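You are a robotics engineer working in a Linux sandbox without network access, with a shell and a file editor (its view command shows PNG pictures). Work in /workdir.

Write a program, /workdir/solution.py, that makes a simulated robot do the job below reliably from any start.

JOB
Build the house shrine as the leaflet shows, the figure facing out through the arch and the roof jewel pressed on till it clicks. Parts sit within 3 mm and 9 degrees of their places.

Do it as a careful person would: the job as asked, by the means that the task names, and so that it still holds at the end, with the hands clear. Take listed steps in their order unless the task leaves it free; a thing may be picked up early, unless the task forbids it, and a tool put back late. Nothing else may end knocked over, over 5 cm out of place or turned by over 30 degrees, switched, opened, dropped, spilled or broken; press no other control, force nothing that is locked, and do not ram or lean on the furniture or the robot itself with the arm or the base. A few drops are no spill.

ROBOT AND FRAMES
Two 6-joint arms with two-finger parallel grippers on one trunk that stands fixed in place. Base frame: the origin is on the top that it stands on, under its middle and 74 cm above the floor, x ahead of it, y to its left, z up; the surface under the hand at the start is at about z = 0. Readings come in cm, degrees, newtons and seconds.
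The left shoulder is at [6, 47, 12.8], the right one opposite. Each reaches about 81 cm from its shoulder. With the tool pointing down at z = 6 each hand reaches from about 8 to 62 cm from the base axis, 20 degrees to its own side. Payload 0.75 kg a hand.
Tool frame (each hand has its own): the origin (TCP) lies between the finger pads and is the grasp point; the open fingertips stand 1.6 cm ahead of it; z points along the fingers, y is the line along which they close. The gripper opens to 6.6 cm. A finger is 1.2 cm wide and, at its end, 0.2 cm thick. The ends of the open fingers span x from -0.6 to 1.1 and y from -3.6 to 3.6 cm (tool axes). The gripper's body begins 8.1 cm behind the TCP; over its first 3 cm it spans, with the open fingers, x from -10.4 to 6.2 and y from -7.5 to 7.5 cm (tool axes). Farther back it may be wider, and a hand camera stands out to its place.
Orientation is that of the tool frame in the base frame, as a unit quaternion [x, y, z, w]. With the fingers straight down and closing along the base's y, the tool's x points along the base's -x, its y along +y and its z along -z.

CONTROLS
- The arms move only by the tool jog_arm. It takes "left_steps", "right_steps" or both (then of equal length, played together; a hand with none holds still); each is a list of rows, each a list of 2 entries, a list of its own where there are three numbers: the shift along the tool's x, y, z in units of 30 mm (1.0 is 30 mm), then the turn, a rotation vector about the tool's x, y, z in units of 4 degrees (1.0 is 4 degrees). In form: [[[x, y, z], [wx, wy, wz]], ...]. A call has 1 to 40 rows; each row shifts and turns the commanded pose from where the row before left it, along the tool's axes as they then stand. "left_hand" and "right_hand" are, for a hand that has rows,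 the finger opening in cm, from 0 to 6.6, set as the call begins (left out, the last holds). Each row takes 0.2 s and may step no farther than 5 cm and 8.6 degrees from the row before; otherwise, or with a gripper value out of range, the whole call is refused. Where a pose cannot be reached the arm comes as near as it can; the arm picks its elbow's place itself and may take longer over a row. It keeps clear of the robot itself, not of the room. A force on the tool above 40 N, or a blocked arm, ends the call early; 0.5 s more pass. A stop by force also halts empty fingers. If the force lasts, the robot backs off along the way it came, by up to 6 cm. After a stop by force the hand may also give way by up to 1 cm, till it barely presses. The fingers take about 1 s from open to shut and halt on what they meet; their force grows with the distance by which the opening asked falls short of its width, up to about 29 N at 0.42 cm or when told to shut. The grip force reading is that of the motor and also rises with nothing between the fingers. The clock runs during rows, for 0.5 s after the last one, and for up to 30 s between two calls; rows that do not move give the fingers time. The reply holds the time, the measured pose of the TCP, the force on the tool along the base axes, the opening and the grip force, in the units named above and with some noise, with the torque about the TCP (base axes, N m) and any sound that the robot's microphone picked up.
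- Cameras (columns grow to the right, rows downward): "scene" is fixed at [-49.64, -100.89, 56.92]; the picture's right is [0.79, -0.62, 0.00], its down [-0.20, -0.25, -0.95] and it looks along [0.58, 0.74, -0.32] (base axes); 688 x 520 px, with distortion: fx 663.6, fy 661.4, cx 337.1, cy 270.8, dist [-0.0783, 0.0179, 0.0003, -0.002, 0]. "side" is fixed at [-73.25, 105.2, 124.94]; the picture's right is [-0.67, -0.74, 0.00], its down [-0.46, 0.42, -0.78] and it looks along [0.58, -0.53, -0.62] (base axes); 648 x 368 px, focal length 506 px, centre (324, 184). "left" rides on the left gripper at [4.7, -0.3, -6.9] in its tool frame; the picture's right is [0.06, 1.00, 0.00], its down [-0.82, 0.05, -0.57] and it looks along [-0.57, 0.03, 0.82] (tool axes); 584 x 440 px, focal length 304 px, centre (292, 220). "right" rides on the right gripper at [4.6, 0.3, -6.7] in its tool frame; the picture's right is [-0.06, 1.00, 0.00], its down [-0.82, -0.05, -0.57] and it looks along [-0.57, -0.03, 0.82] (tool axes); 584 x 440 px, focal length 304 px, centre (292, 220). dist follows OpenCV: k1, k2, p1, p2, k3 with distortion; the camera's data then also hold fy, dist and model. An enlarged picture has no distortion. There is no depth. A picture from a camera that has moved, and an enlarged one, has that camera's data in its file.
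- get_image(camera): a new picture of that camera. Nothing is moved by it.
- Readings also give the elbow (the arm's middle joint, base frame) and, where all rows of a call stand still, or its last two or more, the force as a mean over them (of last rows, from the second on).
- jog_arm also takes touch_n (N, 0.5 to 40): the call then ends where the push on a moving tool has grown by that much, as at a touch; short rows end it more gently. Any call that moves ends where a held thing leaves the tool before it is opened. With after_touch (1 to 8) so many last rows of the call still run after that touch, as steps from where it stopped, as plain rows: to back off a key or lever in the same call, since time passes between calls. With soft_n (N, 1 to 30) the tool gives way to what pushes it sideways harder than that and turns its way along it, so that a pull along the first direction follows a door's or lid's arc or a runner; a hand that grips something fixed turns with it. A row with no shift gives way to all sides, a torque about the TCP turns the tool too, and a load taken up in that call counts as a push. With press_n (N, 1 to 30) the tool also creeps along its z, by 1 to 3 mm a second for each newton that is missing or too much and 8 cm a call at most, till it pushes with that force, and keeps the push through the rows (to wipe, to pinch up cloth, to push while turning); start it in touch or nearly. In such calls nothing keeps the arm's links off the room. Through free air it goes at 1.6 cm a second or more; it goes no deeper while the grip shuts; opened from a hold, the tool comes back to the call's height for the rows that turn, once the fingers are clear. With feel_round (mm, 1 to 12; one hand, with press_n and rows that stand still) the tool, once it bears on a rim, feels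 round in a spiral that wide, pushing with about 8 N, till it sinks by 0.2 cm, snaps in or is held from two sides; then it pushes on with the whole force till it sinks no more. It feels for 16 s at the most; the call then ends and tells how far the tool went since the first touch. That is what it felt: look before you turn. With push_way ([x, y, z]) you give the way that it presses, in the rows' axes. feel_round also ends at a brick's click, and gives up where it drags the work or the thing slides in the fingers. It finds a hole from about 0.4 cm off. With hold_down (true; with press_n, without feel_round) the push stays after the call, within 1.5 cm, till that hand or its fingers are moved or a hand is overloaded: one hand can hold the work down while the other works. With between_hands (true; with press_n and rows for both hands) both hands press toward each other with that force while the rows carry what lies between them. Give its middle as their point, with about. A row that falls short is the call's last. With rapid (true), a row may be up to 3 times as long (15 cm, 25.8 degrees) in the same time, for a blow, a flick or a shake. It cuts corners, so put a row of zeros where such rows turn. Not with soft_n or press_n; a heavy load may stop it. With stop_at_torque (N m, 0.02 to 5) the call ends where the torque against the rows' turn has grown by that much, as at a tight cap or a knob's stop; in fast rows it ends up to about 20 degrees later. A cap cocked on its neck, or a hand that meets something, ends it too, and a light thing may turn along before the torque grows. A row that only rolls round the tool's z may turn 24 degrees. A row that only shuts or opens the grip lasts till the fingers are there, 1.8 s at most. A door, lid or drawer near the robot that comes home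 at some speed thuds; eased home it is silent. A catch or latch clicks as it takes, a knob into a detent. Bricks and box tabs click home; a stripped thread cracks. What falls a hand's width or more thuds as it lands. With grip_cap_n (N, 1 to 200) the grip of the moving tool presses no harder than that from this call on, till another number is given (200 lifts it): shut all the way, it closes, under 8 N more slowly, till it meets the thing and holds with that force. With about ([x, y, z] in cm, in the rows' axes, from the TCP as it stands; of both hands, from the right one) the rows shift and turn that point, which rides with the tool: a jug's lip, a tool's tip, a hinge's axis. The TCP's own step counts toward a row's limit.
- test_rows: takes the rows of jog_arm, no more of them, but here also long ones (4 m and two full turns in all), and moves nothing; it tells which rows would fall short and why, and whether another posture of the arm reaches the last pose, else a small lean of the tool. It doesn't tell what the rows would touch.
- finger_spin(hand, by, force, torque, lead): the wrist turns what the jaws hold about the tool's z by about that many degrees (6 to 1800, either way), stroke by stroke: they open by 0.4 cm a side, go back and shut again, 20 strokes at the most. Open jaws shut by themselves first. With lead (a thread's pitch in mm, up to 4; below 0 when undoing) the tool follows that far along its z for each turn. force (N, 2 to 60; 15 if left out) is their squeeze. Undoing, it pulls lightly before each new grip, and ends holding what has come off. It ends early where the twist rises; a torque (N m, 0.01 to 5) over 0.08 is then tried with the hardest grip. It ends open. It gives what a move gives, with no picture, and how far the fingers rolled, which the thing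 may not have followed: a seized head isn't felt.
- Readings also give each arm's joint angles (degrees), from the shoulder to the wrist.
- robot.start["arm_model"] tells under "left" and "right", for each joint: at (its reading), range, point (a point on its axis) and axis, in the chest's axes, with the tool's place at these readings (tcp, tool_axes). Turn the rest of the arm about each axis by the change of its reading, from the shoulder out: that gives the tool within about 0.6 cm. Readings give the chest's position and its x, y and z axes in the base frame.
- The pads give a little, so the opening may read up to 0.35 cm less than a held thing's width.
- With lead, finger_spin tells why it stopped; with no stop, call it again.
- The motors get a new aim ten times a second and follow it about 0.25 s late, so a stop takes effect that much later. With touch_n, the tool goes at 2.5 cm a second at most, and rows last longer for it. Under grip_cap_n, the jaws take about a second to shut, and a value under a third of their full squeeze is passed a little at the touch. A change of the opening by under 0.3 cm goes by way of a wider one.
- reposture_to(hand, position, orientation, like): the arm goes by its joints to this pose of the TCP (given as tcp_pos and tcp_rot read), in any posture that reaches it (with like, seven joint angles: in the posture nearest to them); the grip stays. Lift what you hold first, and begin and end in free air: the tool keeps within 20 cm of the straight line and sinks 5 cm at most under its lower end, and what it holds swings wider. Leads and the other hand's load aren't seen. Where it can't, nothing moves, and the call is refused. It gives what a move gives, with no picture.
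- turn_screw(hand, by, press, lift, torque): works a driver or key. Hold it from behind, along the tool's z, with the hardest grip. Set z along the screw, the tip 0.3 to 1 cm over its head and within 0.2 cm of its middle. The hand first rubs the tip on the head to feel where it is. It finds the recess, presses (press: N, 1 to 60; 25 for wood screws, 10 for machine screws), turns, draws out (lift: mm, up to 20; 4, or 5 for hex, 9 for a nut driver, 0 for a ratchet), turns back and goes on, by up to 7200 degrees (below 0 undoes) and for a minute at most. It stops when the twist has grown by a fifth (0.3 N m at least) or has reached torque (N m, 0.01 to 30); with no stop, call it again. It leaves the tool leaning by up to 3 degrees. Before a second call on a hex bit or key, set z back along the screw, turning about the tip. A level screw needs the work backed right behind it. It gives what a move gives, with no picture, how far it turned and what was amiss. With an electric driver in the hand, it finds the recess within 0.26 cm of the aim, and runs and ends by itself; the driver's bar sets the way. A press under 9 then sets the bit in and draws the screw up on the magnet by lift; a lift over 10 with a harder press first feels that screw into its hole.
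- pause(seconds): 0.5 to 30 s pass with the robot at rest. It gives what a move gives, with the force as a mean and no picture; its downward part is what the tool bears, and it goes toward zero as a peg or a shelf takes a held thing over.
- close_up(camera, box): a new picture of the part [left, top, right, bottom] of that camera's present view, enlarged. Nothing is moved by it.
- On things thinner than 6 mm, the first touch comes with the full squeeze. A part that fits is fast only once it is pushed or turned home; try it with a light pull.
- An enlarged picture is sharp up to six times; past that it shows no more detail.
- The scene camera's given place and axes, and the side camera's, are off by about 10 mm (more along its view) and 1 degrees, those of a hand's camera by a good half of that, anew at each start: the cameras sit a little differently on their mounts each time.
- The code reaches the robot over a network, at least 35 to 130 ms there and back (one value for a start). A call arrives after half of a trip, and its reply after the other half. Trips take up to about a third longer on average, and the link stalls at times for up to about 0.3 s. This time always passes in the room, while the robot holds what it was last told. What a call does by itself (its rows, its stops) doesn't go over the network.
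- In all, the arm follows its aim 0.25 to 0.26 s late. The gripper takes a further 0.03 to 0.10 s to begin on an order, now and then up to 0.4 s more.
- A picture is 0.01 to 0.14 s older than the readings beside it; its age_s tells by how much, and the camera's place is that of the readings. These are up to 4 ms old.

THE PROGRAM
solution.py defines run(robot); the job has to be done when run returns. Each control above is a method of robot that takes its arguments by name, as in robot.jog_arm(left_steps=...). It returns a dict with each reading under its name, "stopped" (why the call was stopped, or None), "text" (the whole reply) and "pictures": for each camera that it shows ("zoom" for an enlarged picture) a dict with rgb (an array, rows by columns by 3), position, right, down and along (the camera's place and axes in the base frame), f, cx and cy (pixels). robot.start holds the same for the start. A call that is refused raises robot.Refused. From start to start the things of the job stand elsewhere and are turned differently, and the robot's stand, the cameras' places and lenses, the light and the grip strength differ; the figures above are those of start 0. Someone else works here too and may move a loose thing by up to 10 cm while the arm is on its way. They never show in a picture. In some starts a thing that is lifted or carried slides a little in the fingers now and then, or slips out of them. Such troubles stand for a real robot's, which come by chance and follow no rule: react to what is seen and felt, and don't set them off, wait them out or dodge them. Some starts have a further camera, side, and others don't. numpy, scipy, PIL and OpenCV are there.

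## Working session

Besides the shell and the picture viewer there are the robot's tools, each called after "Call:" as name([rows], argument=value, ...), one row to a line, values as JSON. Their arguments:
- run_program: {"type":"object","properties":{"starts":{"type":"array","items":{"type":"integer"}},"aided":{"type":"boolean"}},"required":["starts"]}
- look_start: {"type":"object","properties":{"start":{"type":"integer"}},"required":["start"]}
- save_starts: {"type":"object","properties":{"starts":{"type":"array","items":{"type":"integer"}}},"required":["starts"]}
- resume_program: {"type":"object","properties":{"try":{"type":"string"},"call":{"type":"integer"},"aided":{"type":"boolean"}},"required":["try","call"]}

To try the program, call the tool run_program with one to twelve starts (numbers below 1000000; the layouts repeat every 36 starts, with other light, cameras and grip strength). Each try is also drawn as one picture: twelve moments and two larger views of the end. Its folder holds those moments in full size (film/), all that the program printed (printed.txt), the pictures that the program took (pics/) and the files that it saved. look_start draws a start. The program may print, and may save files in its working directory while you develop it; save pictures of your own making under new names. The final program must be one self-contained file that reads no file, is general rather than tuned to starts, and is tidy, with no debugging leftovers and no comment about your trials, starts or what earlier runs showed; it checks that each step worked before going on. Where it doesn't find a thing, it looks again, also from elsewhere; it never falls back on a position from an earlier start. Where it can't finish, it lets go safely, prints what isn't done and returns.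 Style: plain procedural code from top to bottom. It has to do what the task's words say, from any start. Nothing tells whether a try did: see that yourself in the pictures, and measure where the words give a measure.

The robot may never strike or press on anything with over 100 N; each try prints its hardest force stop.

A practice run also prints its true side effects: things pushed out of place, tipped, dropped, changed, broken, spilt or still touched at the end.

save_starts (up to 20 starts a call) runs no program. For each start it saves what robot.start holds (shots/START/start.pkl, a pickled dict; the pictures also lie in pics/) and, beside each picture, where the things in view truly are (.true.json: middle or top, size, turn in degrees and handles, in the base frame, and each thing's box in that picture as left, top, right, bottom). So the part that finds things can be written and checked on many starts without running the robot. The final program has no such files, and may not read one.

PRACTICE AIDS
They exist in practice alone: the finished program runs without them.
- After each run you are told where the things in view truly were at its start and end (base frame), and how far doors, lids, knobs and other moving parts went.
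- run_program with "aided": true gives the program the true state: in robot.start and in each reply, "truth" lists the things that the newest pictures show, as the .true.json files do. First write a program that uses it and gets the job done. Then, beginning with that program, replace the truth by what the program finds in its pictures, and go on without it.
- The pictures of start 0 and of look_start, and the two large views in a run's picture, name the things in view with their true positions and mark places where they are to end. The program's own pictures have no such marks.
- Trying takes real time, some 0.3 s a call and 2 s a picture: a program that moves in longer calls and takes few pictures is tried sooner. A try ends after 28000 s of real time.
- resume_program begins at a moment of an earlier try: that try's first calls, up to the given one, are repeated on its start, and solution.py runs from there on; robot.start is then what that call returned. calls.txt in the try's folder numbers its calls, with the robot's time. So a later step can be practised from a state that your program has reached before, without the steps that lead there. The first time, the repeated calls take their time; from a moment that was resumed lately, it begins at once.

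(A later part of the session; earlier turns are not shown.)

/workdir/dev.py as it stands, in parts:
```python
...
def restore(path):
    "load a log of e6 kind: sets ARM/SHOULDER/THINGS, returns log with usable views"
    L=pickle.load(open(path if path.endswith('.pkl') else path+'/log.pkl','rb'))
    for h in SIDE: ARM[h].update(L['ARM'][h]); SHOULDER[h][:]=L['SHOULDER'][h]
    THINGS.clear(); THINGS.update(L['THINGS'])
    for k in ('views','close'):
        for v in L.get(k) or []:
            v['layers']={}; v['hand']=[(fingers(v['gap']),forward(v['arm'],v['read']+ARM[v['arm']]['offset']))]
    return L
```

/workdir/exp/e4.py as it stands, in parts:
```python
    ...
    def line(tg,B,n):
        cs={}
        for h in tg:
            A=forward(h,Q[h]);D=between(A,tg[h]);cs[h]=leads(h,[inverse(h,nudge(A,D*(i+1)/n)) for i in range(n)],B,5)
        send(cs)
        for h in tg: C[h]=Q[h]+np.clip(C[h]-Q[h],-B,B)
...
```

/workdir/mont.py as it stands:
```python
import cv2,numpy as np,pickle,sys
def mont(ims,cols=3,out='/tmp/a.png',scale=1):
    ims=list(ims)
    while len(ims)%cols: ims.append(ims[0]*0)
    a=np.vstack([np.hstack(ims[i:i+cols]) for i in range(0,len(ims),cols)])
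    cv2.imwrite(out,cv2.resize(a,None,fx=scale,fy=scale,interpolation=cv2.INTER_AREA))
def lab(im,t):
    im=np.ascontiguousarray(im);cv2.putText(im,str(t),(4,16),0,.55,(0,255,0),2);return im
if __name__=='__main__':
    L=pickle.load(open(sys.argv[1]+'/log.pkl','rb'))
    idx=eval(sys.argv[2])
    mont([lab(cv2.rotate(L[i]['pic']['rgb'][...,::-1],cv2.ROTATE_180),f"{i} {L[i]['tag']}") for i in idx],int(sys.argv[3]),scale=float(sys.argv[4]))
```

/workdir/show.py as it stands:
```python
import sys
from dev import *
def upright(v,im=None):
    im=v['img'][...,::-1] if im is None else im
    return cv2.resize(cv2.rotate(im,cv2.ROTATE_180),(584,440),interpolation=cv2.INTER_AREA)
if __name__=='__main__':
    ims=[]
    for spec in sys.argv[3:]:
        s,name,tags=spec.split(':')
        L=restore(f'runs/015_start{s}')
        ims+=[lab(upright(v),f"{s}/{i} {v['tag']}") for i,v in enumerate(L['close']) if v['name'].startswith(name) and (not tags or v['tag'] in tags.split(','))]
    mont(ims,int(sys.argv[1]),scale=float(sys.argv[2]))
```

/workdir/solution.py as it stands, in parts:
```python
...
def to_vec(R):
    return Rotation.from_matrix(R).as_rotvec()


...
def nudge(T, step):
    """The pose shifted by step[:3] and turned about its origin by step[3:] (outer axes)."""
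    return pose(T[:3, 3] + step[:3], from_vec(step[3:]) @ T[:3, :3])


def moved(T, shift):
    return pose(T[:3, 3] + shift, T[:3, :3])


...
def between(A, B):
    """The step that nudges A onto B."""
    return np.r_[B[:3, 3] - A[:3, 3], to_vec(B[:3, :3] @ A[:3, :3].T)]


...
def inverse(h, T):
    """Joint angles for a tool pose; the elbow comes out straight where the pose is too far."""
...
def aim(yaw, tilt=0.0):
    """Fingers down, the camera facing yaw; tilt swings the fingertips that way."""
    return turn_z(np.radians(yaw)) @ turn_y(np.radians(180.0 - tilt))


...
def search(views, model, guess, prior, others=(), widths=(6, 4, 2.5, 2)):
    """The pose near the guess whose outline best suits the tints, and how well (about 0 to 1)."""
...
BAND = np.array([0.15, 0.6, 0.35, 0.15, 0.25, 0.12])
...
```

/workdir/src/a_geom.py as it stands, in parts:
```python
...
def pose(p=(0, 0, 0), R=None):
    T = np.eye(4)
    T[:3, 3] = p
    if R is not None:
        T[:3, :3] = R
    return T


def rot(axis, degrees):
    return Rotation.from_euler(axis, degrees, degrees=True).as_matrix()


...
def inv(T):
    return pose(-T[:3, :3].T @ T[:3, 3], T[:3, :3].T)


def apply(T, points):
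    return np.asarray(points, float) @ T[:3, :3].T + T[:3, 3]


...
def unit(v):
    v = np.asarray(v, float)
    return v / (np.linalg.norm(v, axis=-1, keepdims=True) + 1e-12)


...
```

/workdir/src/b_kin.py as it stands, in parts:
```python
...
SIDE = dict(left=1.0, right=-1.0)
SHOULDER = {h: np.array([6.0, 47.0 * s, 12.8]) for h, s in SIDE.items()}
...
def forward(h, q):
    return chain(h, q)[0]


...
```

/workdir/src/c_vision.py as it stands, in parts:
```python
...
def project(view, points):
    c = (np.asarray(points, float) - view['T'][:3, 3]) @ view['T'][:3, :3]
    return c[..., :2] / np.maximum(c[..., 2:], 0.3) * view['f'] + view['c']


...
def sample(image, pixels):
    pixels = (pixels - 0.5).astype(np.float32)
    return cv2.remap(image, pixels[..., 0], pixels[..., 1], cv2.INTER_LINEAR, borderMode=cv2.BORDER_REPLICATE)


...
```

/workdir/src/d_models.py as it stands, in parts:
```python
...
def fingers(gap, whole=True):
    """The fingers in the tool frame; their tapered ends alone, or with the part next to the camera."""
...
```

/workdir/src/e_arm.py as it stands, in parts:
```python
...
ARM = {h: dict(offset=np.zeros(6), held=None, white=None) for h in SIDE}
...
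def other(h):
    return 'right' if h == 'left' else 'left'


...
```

View /tmp/b.png

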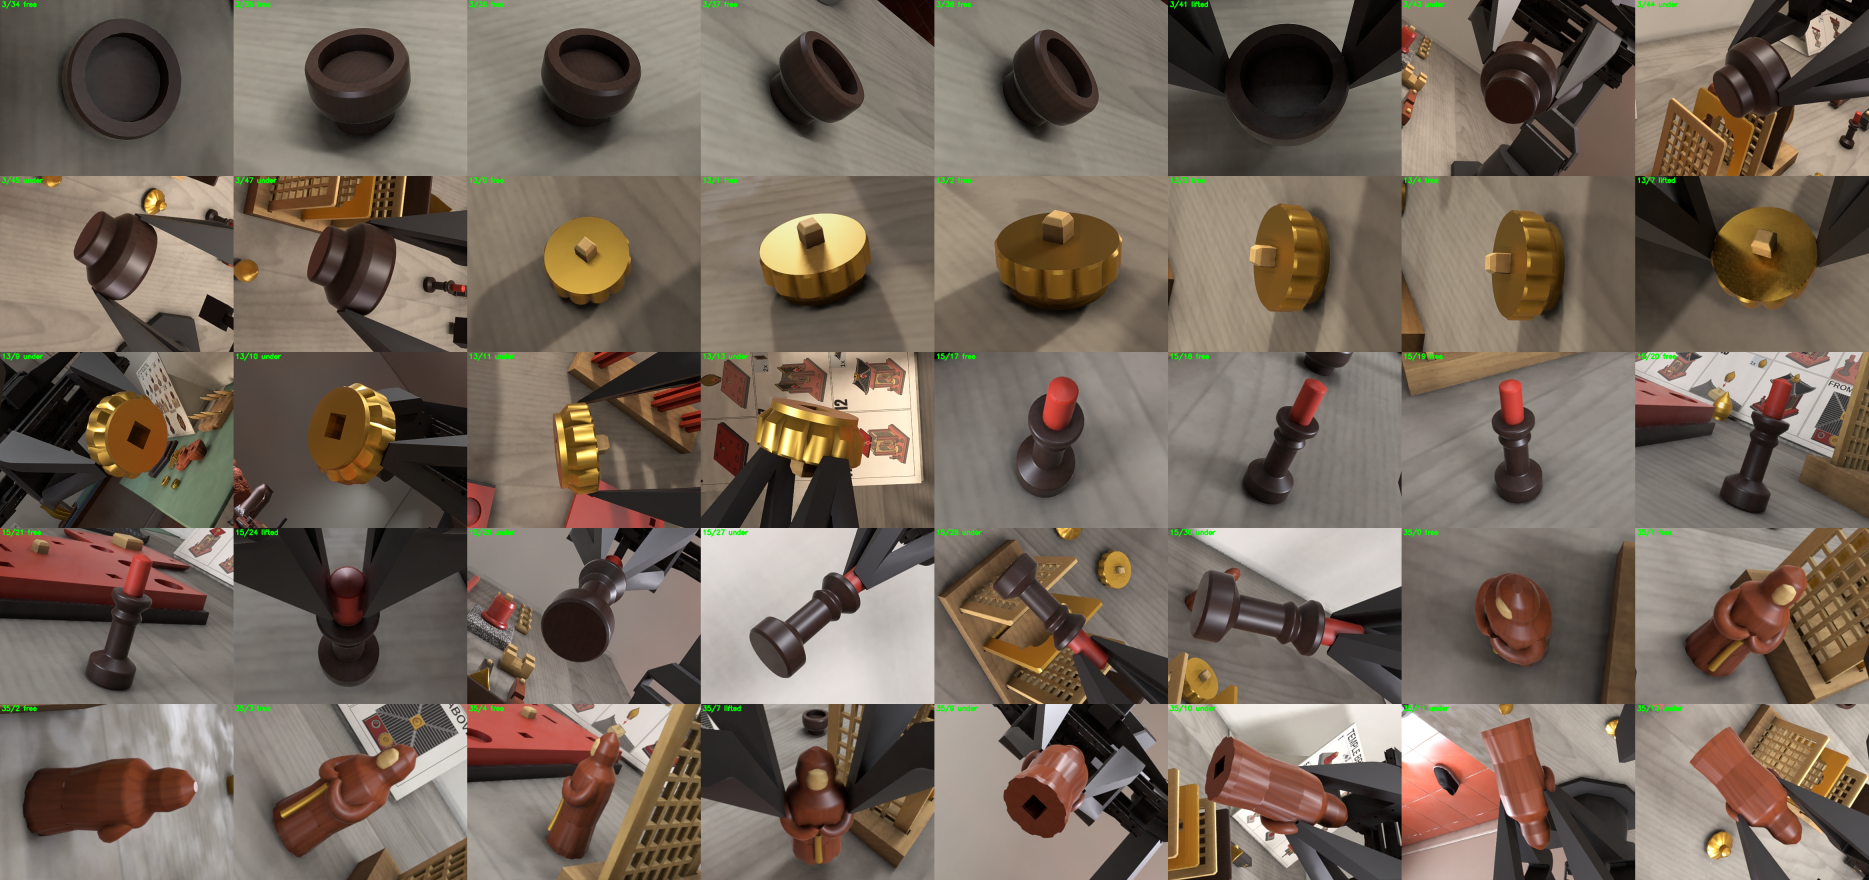

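View /tmp/a.png

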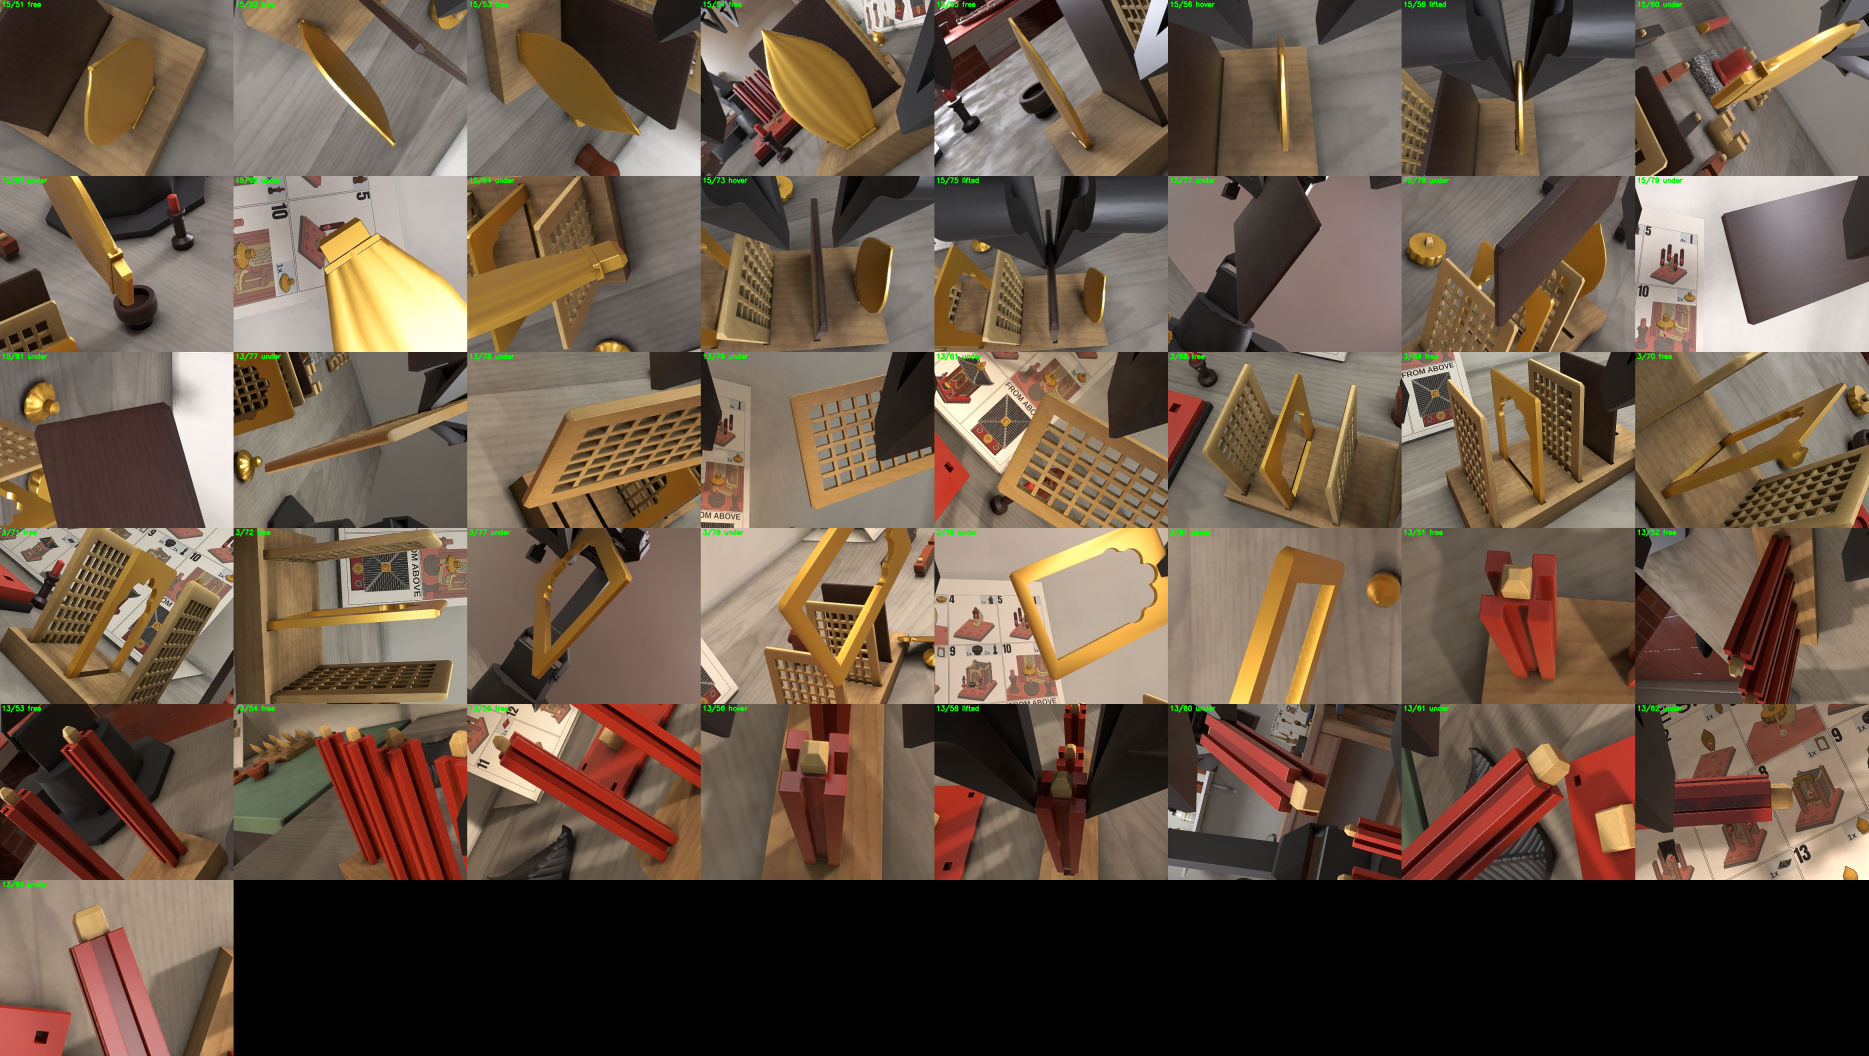

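```bash
cd /workdir; cat >> dev.py <<'EOF'
_LOGS={}
def closeup(s,i,run='015'):
    "view i of a start, and the pose of its part"
    if (s,run) not in _LOGS: _LOGS[s,run]=restore(f'runs/{run}_start{s}')
    L=_LOGS[s,run];v=L['close'][i]
    for h in SIDE: ARM[h].update(L['ARM'][h]); SHOULDER[h][:]=L['SHOULDER'][h]
    if 'P' not in v:
        if v['held']:
            tool=forward(other(v['arm']),v['partner']);v['P']=tool@v['held'][1];v['hand']=v['hand']+[(fingers(v['pgap']),tool)]
        elif v['own']: v['P']=v['hand'][0][1]@v['own'][1]
        else: v['P']=L['THINGS'].get(v['name'],v['T0'])
    return v,v['P']
def rect(v,T,w,z0,z1,k=80,axis=None,off=0,step=.5):
    e=apply(inv(T),v['T'][:3,3]);n=unit(e*(1,1,0)) if axis is None else np.array(axis,float)*np.sign(np.dot(axis,e));u=np.cross((0,0,1),n)
    X,Z=np.meshgrid(np.arange(-w,w,1/k)+.5/k,np.arange(z1,z0,-1/k)-.5/k)
    im=sample(v['img'][...,::-1].copy(),project(v,apply(T,X[...,None]*u+Z[...,None]*np.array([0,0,1])+n*off)))
    im=np.uint8(255*(im/255.)**.75);g=im.copy()
    for x in np.arange(-np.floor(w),w,step): cv2.line(g,(int((x+w)*k),0),(int((x+w)*k),im.shape[0]),(0,255,0) if abs(x-round(x))<.01 else (255,200,0))
    for z in np.arange(np.ceil(z0),z1,step):
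        cv2.line(g,(0,int((z1-z)*k)),(im.shape[1],int((z1-z)*k)),(0,255,0) if abs(z-round(z))<.01 else (255,200,0))
    im=cv2.addWeighted(im,.65,g,.35,0)
    for z in np.arange(np.ceil(z0),z1): cv2.putText(im,'%d'%z,(2,int((z1-z)*k)-2),0,.45,(255,255,255))
    cv2.putText(im,'el%d'%np.degrees(np.arcsin(unit(e-(0,0,(z0+z1)/2))[2])),(im.shape[1]-60,14),0,.5,(0,0,255),2)
    return im
def row(ims,out='/tmp/a.png',width=1900):
    rows,cur=[],[]
    for im in ims:
        if cur and sum(i.shape[1]+4 for i in cur)+im.shape[1]>width: rows.append(cur);cur=[]
        cur.append(im)
    rows.append(cur);R=[]
    for r in rows:
        H=max(i.shape[0] for i in r);a=np.hstack([cv2.copyMakeBorder(i,0,H-i.shape[0]+4,0,4,0) for i in r]);R.append(cv2.copyMakeBorder(a,0,0,0,max(0,width+4-a.shape[1]),0)[:,:width+4])
    cv2.imwrite(out,np.vstack(R))
EOF
cat > t.py <<'EOF'
from dev import *
row([rect(*closeup(3,3),1.5,-.5,4,100),rect(*closeup(3,30),2.3,-.5,3,100),rect(*closeup(3,21),2.3,-.5,3,100),rect(*closeup(3,45),2.4,-.5,3,100),
 rect(*closeup(13,13),2.6,-.5,3,100),rect(*closeup(13,4),2.6,-.5,3,100),rect(*closeup(13,11),2.6,-.5,3,100),
 rect(*closeup(15,28),1.6,-.5,7,80),rect(*closeup(15,20),1.6,-.5,7,80),rect(*closeup(35,3),2,-.5,8,80),rect(*closeup(35,4),2,-.5,8,80),rect(*closeup(35,2),2,-.5,8,80),rect(*closeup(35,13),2,-.5,8,80)])
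for i in (2,3,4,13):
    v,T=closeup(35,i);print(i,apply(inv(T),v['T'][:3,3]))
EOF
python3 t.py
```

```text
2 [-9.38 14.15 14.73]
3 [ 13.   -16.39  11.08]
4 [23.09 -3.26 12.25]
13 [-3.43 23.63  3.88]
```

View /tmp/a.png

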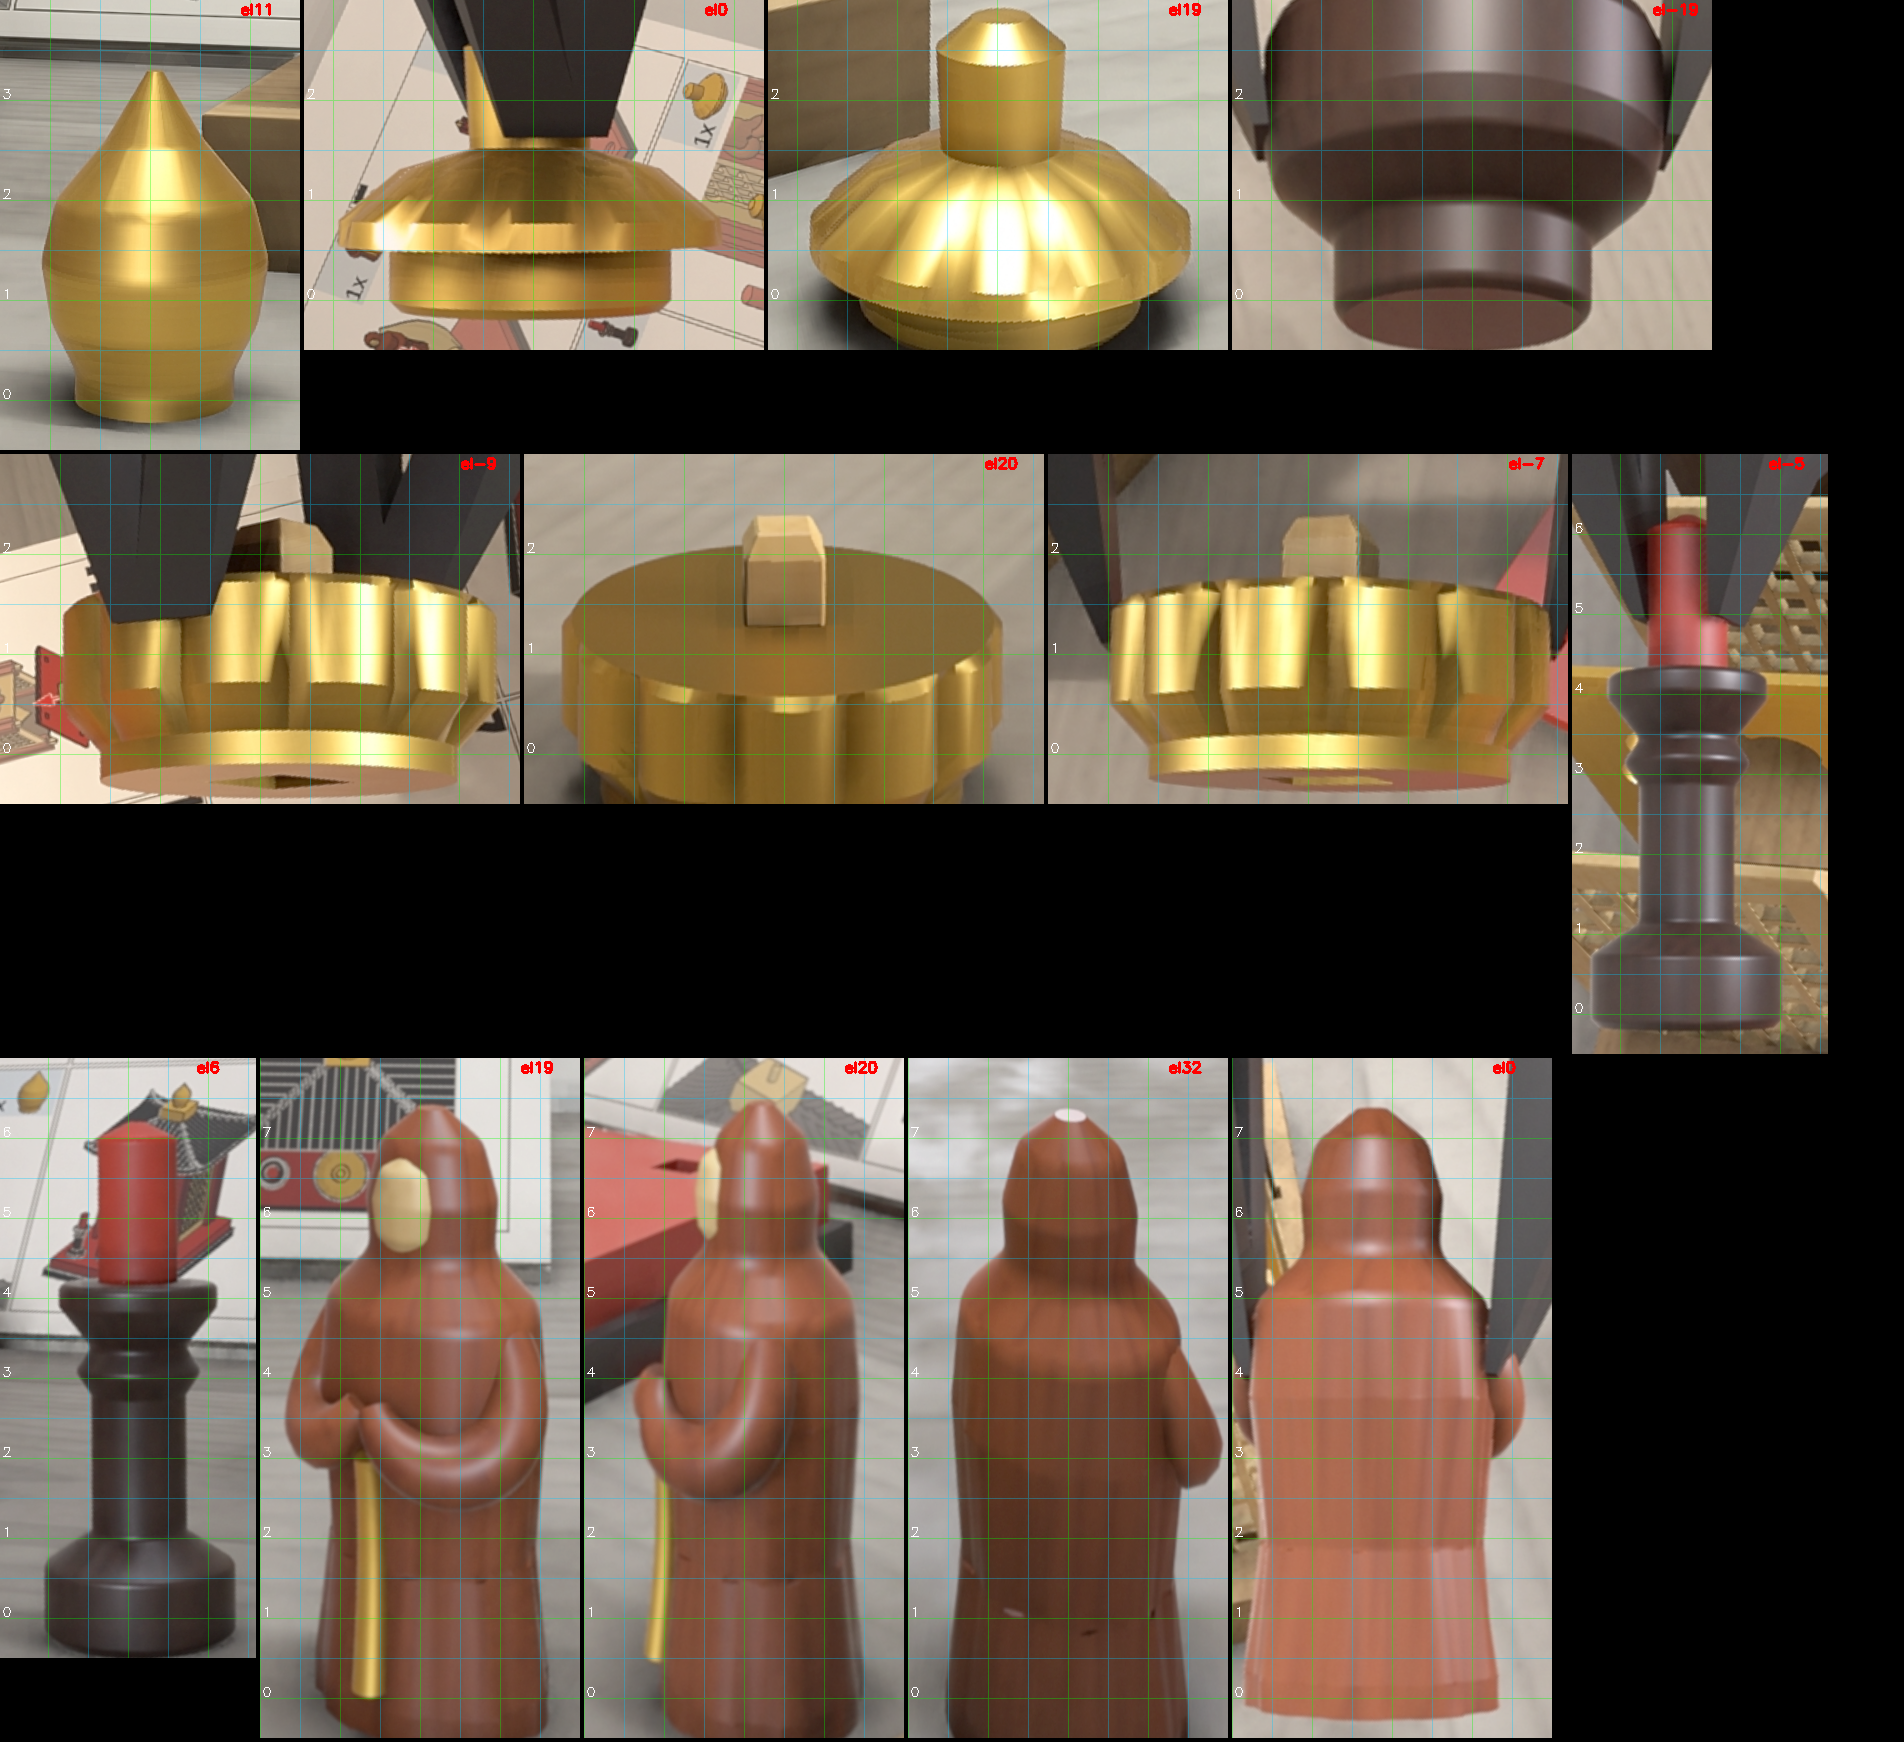

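```bash
cd /workdir; python3 show.py 7 .45 13:roof:free,under,lifted,hover 15:ceiling:free,under,lifted,hover; cp /tmp/a.png /tmp/b.png; cat > t.py <<'EOF'
from dev import *
Y=(0,1,0);X=(1,0,0)
row([rect(*closeup(15,54),3.2,0,11.6,60,Y,.25),rect(*closeup(15,62),2.2,-.6,2.6,120,Y,.22),rect(*closeup(3,79),4.4,-.5,12.3,56,Y,.25),rect(*closeup(13,79),4.4,-.5,8,56,Y,.25),
 rect(*closeup(13,62),1.3,-.6,2.6,120),rect(*closeup(13,64),1.3,-.6,2.6,120),rect(*closeup(13,55),1.3,11.5,14.6,120),
 rect(*closeup(13,51),1.3,-1.3,1.3,150) if 0 else rect(closeup(13,51)[0],closeup(13,51)[1]@pose((0,0,13),rot('x',90)),1.4,-1.4,1.4,140,Y),
 rect(closeup(13,56)[0],closeup(13,56)[1]@pose((0,0,13),rot('x',90)),1.4,-1.4,1.4,140,Y)])
EOF
python3 t.py
```

```text
(no output)
```

View /tmp/b.png

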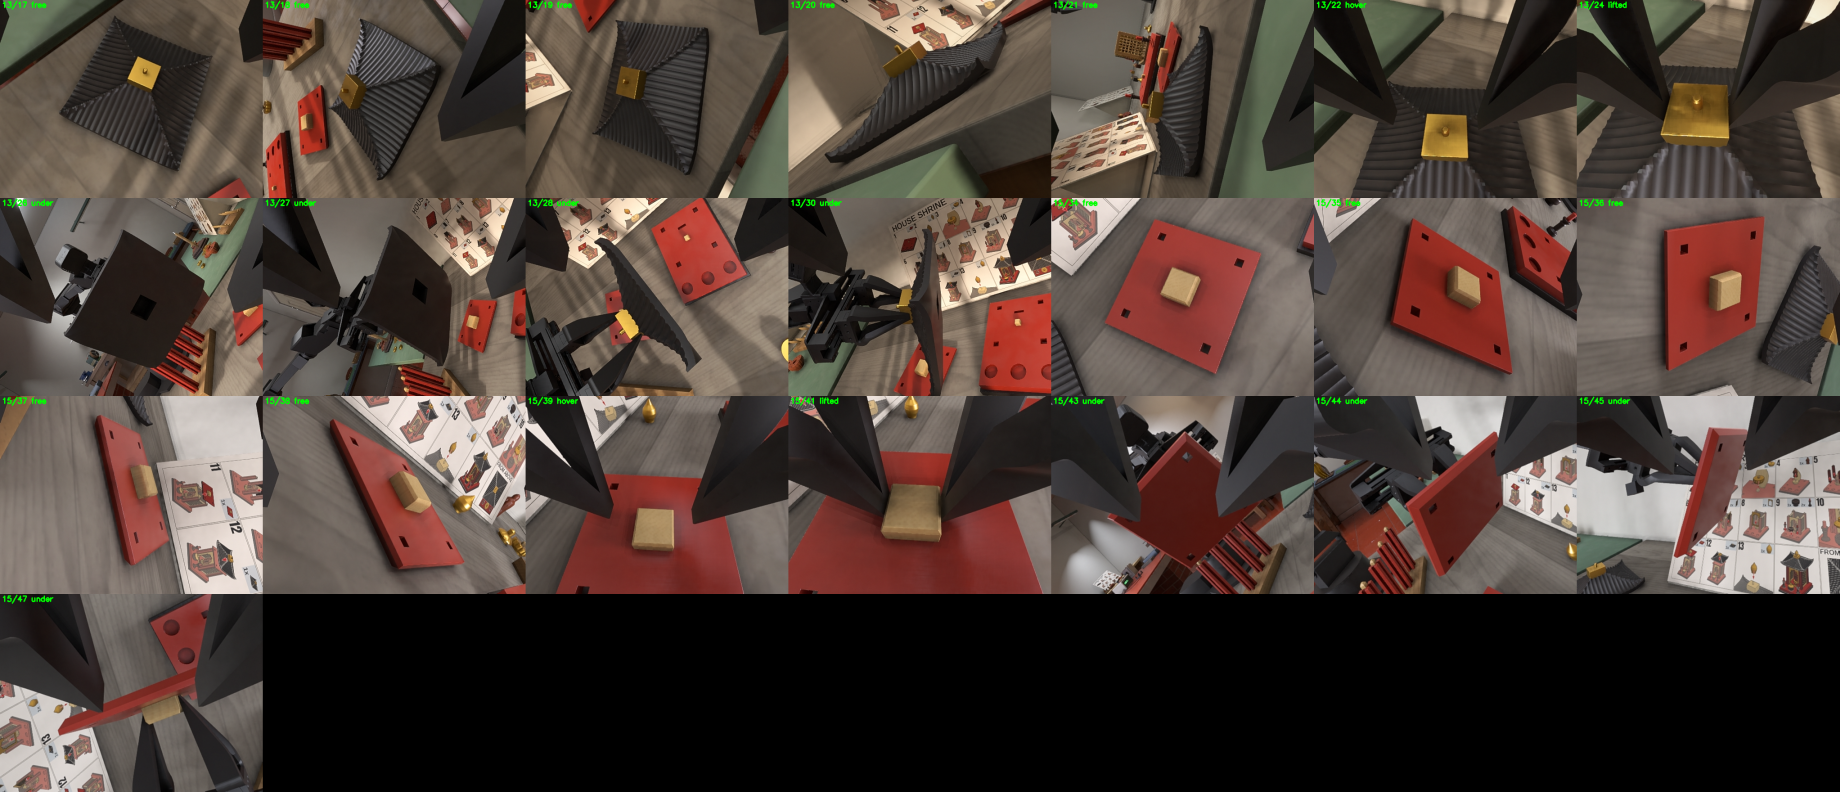

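View /tmp/a.png

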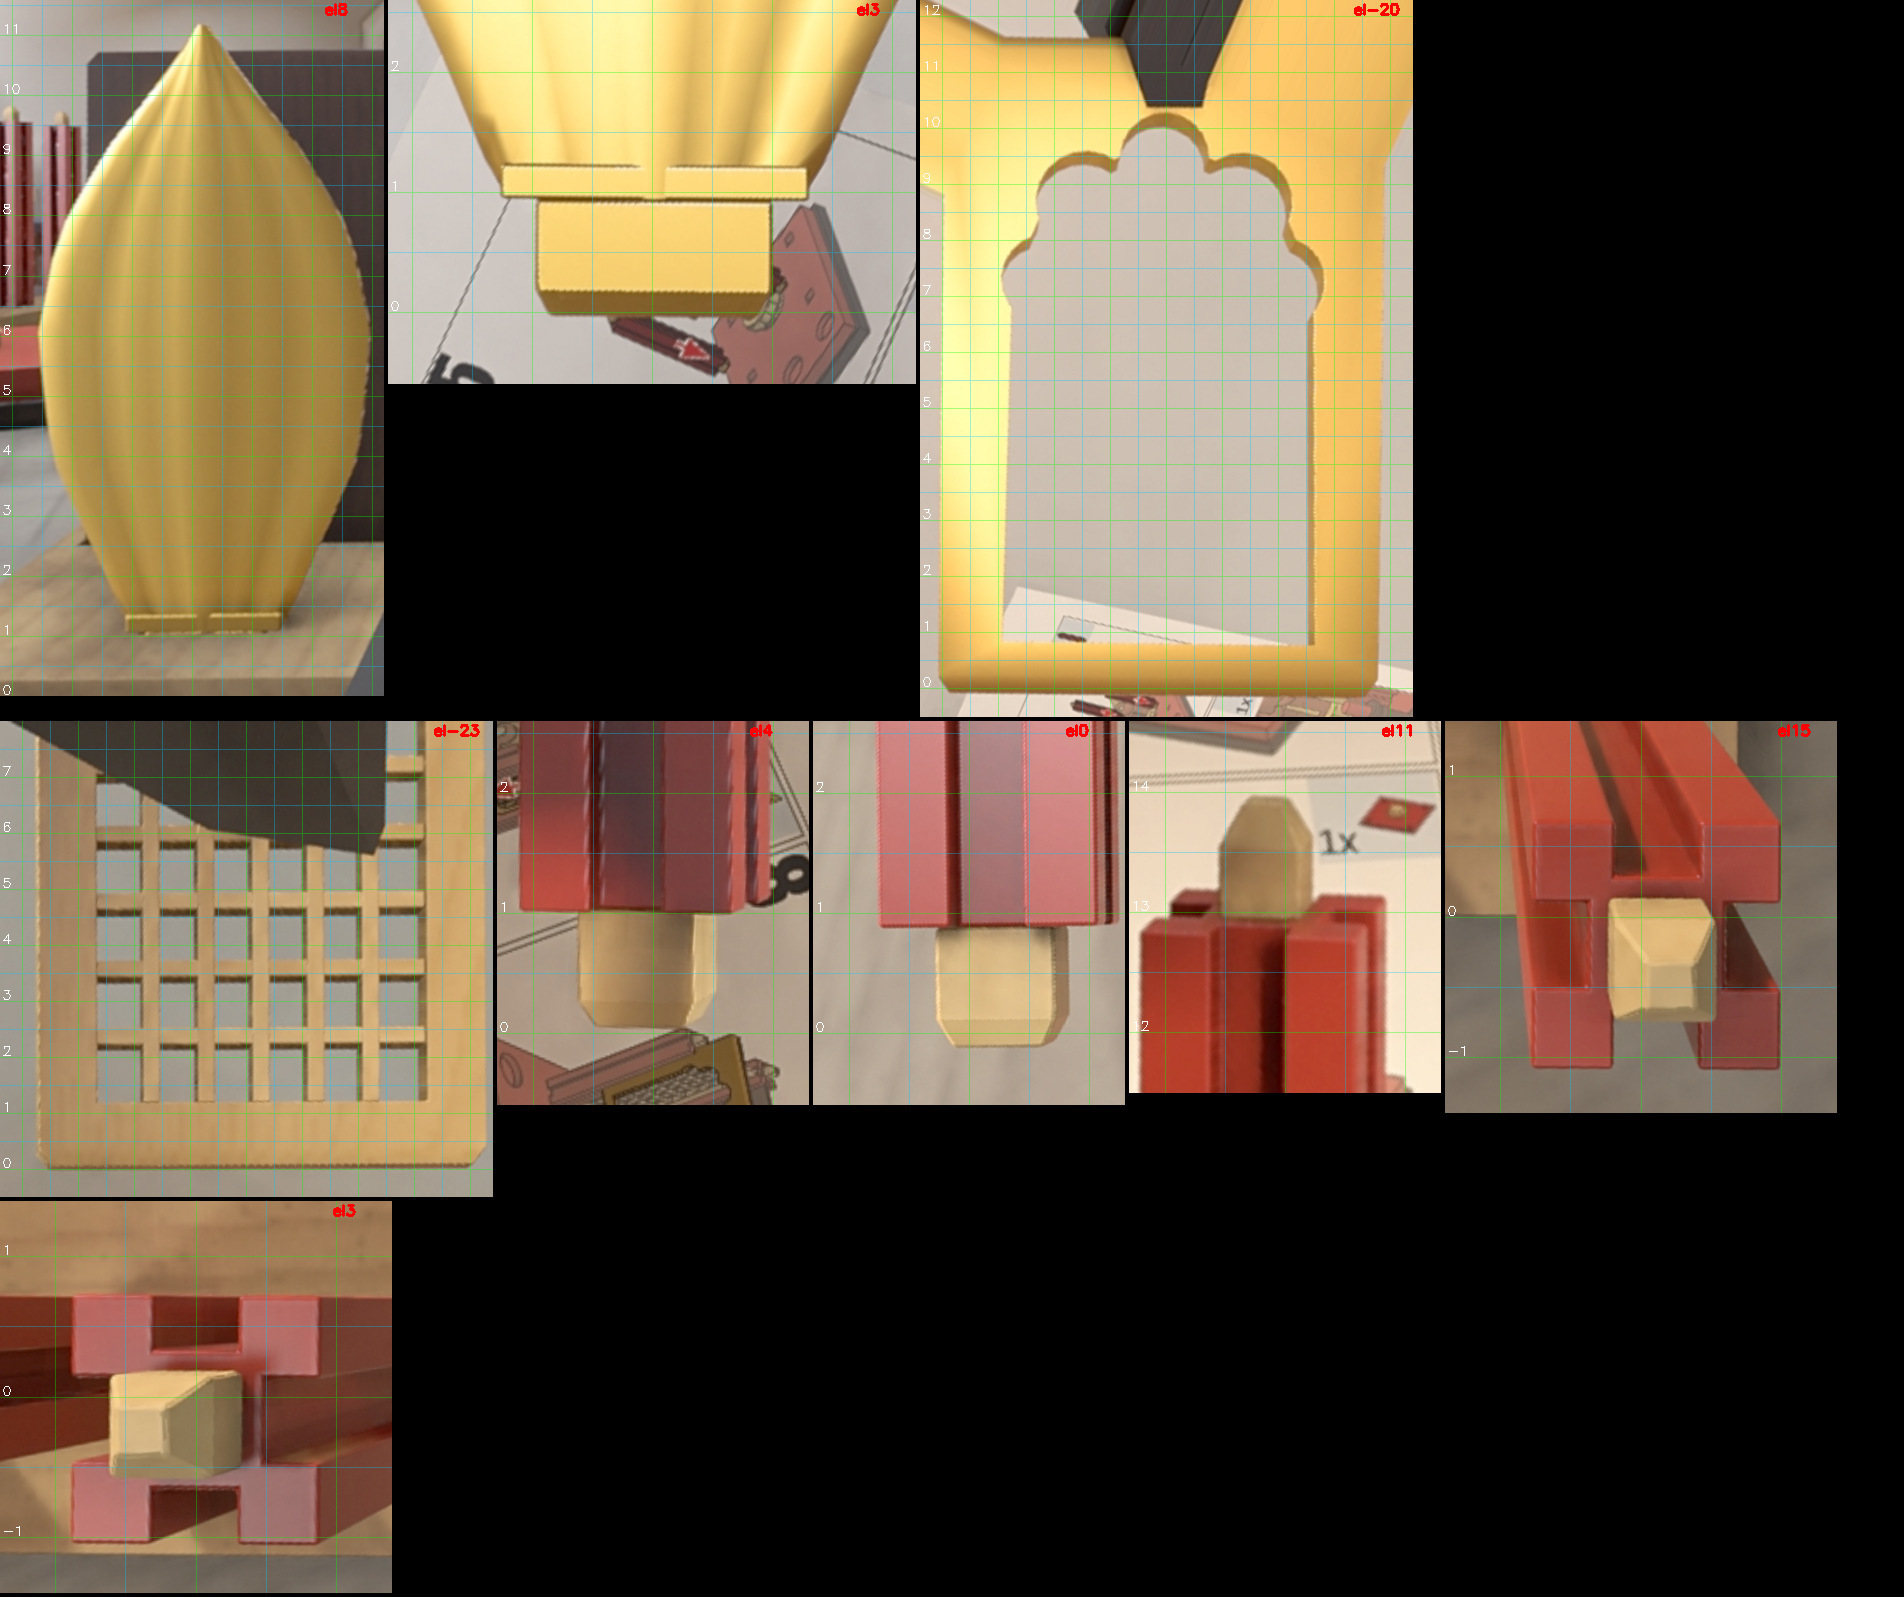

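```bash
cd /workdir
tail -n 22 exp/e2.py | cut -c1-200; echo ----; tail -n 16 exp/e3.py | cut -c1-200; echo ----; tail -n 22 exp/e4.py | cut -c1-200
```

```text
            for i in range(1,n+1):
                X=nudge(A,D*i/n);d=inv(cmd[h])@X;cmd[h]=X
                rows[h].append([(d[:3,3]/3).tolist(),(np.degrees(to_vec(d[:3,:3]))/4).tolist()])
            rows[h]+=[[[0,0,0],[0,0,0]]]*hold
        r=robot.jog_arm(**{h+'_steps':rows[h] for h in tg},**kw)
        if r['stopped']: print('STOP',r['stopped'])
        L.append((tag,dict(cmd),{k:v for k,v in r.items() if k not in('pictures','truth')}))
    go(dict(left=pose((30,10,25),aim(-40)),right=pose((35,-30,27),aim(20))),'a')
    def st(d,n,tag,hold=0):
        for _ in range(n): go({h:nudge(cmd[h],np.r_[d[:3],np.radians(d[3:])]) for h in SIDE},tag,hold)
    st([0,0,-3,0,0,0],1,'down')
    st([0]*6,6,'zero')
    st([0,0,-.05,0,0,0],16,'z')
    st([.03,0,0,0,0,0],16,'+x')
    st([-.03,0,0,0,0,0],20,'-x')
    st([0,.03,0,0,0,0],16,'+y')
    st([0,-.03,0,0,0,0],20,'-y')
    st([0,0,0,.05,0,0],16,'rx')
    st([0,0,0,0,0,.05],12,'rz')
    st([0,0,-.2,0,0,0],10,'zz')
    st([0,0,-.2,0,0,0],10,'zzh',3)
    pickle.dump(L,open('L.pkl','wb'))
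----
                X=nudge(A,D*i/n);d=inv(cmd[h])@X;cmd[h]=X
                rows[h].append([(d[:3,3]/3).tolist(),(np.degrees(to_vec(d[:3,:3]))/4).tolist()])
            rows[h]+=[[[0,0,0],[0,0,0]]]*hold
        r=robot.jog_arm(**{h+'_steps':rows[h] for h in tg},**kw)
        if r['stopped']: print('STOP',r['stopped'])
        L.append((tag,dict(cmd),{k:v for k,v in r.items() if k not in('pictures','truth')}))
    go(dict(left=pose((30,10,25),aim(-40)),right=pose((35,-30,27),aim(20))),'a')
    def st(d,n,tag,hold=0):
        for _ in range(n): go({h:nudge(cmd[h],np.r_[d[:3],np.radians(d[3:])]) for h in SIDE},tag,hold)
    Q={h:inverse(h,cmd[h]) for h in SIDE}
    for jl,jr,sg in((0,2,-1),(1,4,-1),(2,3,1)):
        for k in range(61):
            d=sg*(2 if k==0 else .03)
            Q['left'][jl]+=d;Q['right'][jr]+=d
            go({h:forward(h,Q[h]) for h in SIDE},(jl,jr))
    pickle.dump(L,open('L.pkl','wb'))
----
                a=np.radians(rng.uniform(35,50));d=rng.uniform(46,53)
                T=pose(SHOULDER[h]*[1,1,0]+[d*np.cos(a),-SIDE[h]*d*np.sin(a),rng.uniform(21,25)],aim(rng.uniform(-80,80)-SIDE[h]*40,rng.uniform(0,25)))
                if slack(inverse(h,nudge(T,np.r_[0,0,4,0,0,0])))>0 and abs(T[1,3])>13: break
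            t[h]=T
        tasks.append(t)
    for var,(k,G,dead) in enumerate([(.7,0,.4),(.7,3,.4),(1.,3,.4),(.7,3,0),(.7,1.5,9)]):
        B=BAND*k
        for ti,t in enumerate(tasks):
            up=lambda z:{h:nudge(t[h],np.r_[0,0,z,0,0,0]) for h in t}
            far({h:inverse(h,T) for h,T in up(4).items()},B);line(up(1.),B,3)
            for z in [1,1,.9,.8,.7,.6,.5,.4,.3,.2,0,-.2]:
                cs={}
                for h,T in up(z).items():
                    M=forward(h,Q[h]);pt=apply(inv(T),T[:3,3]-[0,0,10])
                    turn=between(M,T)[3:];turn=turn*(np.abs(np.degrees(turn))>dead)
                    R=from_vec(turn)@M[:3,:3]
                    cs[h]=leads(h,[inverse(h,pose(apply(T,pt)-R@pt,R))],B,G)
                send(cs)
                for h,T in up(z).items():
                    M=forward(h,Q[h]);pt=apply(inv(T),T[:3,3]-[0,0,10])
                    L.append(np.r_[var,ti,SIDE[h],z,(apply(M,pt)-apply(T,pt))*10,np.degrees(between(T,M)[3:])])
    pickle.dump(np.array(L),open('L.pkl','wb'))
```

```bash
cd /workdir; cat > exp/e8.py <<'EOF'
import pickle,os,re
def run(robot):
    var=int(re.search(r'start(\d+)',os.getcwd()).group(1))//36
    r=robot.start; rd=read_pose
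    C={h:rd(r,h) for h in SIDE};L=[]
    def note(r,tag): L.append((tag,r['time_s'],dict(C),{h:rd(r,h) for h in SIDE},{h:r[h+'_ft_force'] for h in SIDE}))
    def send(cs,tag=None):
        rows={}
        for h,c in cs.items():
            P=[C[h]]+c;C[h]=c[-1]
            D=[inv(a)@b for a,b in zip(P,P[1:])]
            rows[h+'_steps']=[[(d[:3,3]/3).tolist(),(np.degrees(to_vec(d[:3,:3]))/4).tolist()] for d in D]
        r=robot.jog_arm(**rows)
        if r['stopped']: print('STOP',r['stopped'])
        note(r,tag)
    def wait(ts,tag):
        for t in ts: note(robot.pause(seconds=t),tag)
    T0=dict(left=pose((40,16,23),aim(-30,10)),right=pose((36,-14,26),aim(70,0)))
    send({h:[nudge(C[h],between(C[h],T0[h])*(i+1)/30) for i in range(30)] for h in SIDE})
    Q={h:inverse(h,T0[h]) for h in SIDE}
    def joints(ds,tag): send({h:[forward(h,Q[h]+np.array(d,float)) for d in ds] for h in SIDE},tag)
    def shifts(ds,tag): send({h:[moved(T0[h],np.multiply(d,(1,SIDE[h],1))) for d in ds] for h in SIDE},tag)
    one=np.array([1,1,-1,1,1,1.])
    if var in(0,1):
        for k,s in enumerate((1,-1,1,-1)):
            joints([one*s*a for a in ((1.5,3,3,3,1.5,0) if var==0 else (1.5,3,3,3,2.5,2,1.5,1,.5,0))],k)
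            wait([.5,.5,.5,1,1,2,2,4,4,8,10],k)
    if var==2:
        wait([20],-1)
        for k in range(12):
            shifts([(.04*(k+1),0,0)],k);wait([4,6],k)
    if var==3:
        wait([20],-1)
        for k in range(4):
            for _ in range(10): shifts([(.4,.4,1),(.5,.5,2.5),(.3,.3,1.5),(0,0,.6),(0,0,0)],k)
            wait([5,15],k)
    if var==4:
        wait([20],-1)
        for k in range(12):
            shifts([(.04*(k+1),0,.25),(.04*(k+1),0,0)],k);wait([4,6],k)
    if var==5:
        for k,s in enumerate((1,-1,1,-1,1,-1)):
            joints([one*s*a for a in (1.5,3,3,3,1.5,0)],k)
            for _ in range(4):
                joints([BAND*one*a*(1.5,2.5,3.5)[k//2] for a in (1,-1)*8+(0,)],k)
            wait([.5,2],k)
    pickle.dump((var,L),open('L.pkl','wb'))
EOF
cat src/*.py exp/e8.py > solution.py
```

```text
(no output)
```

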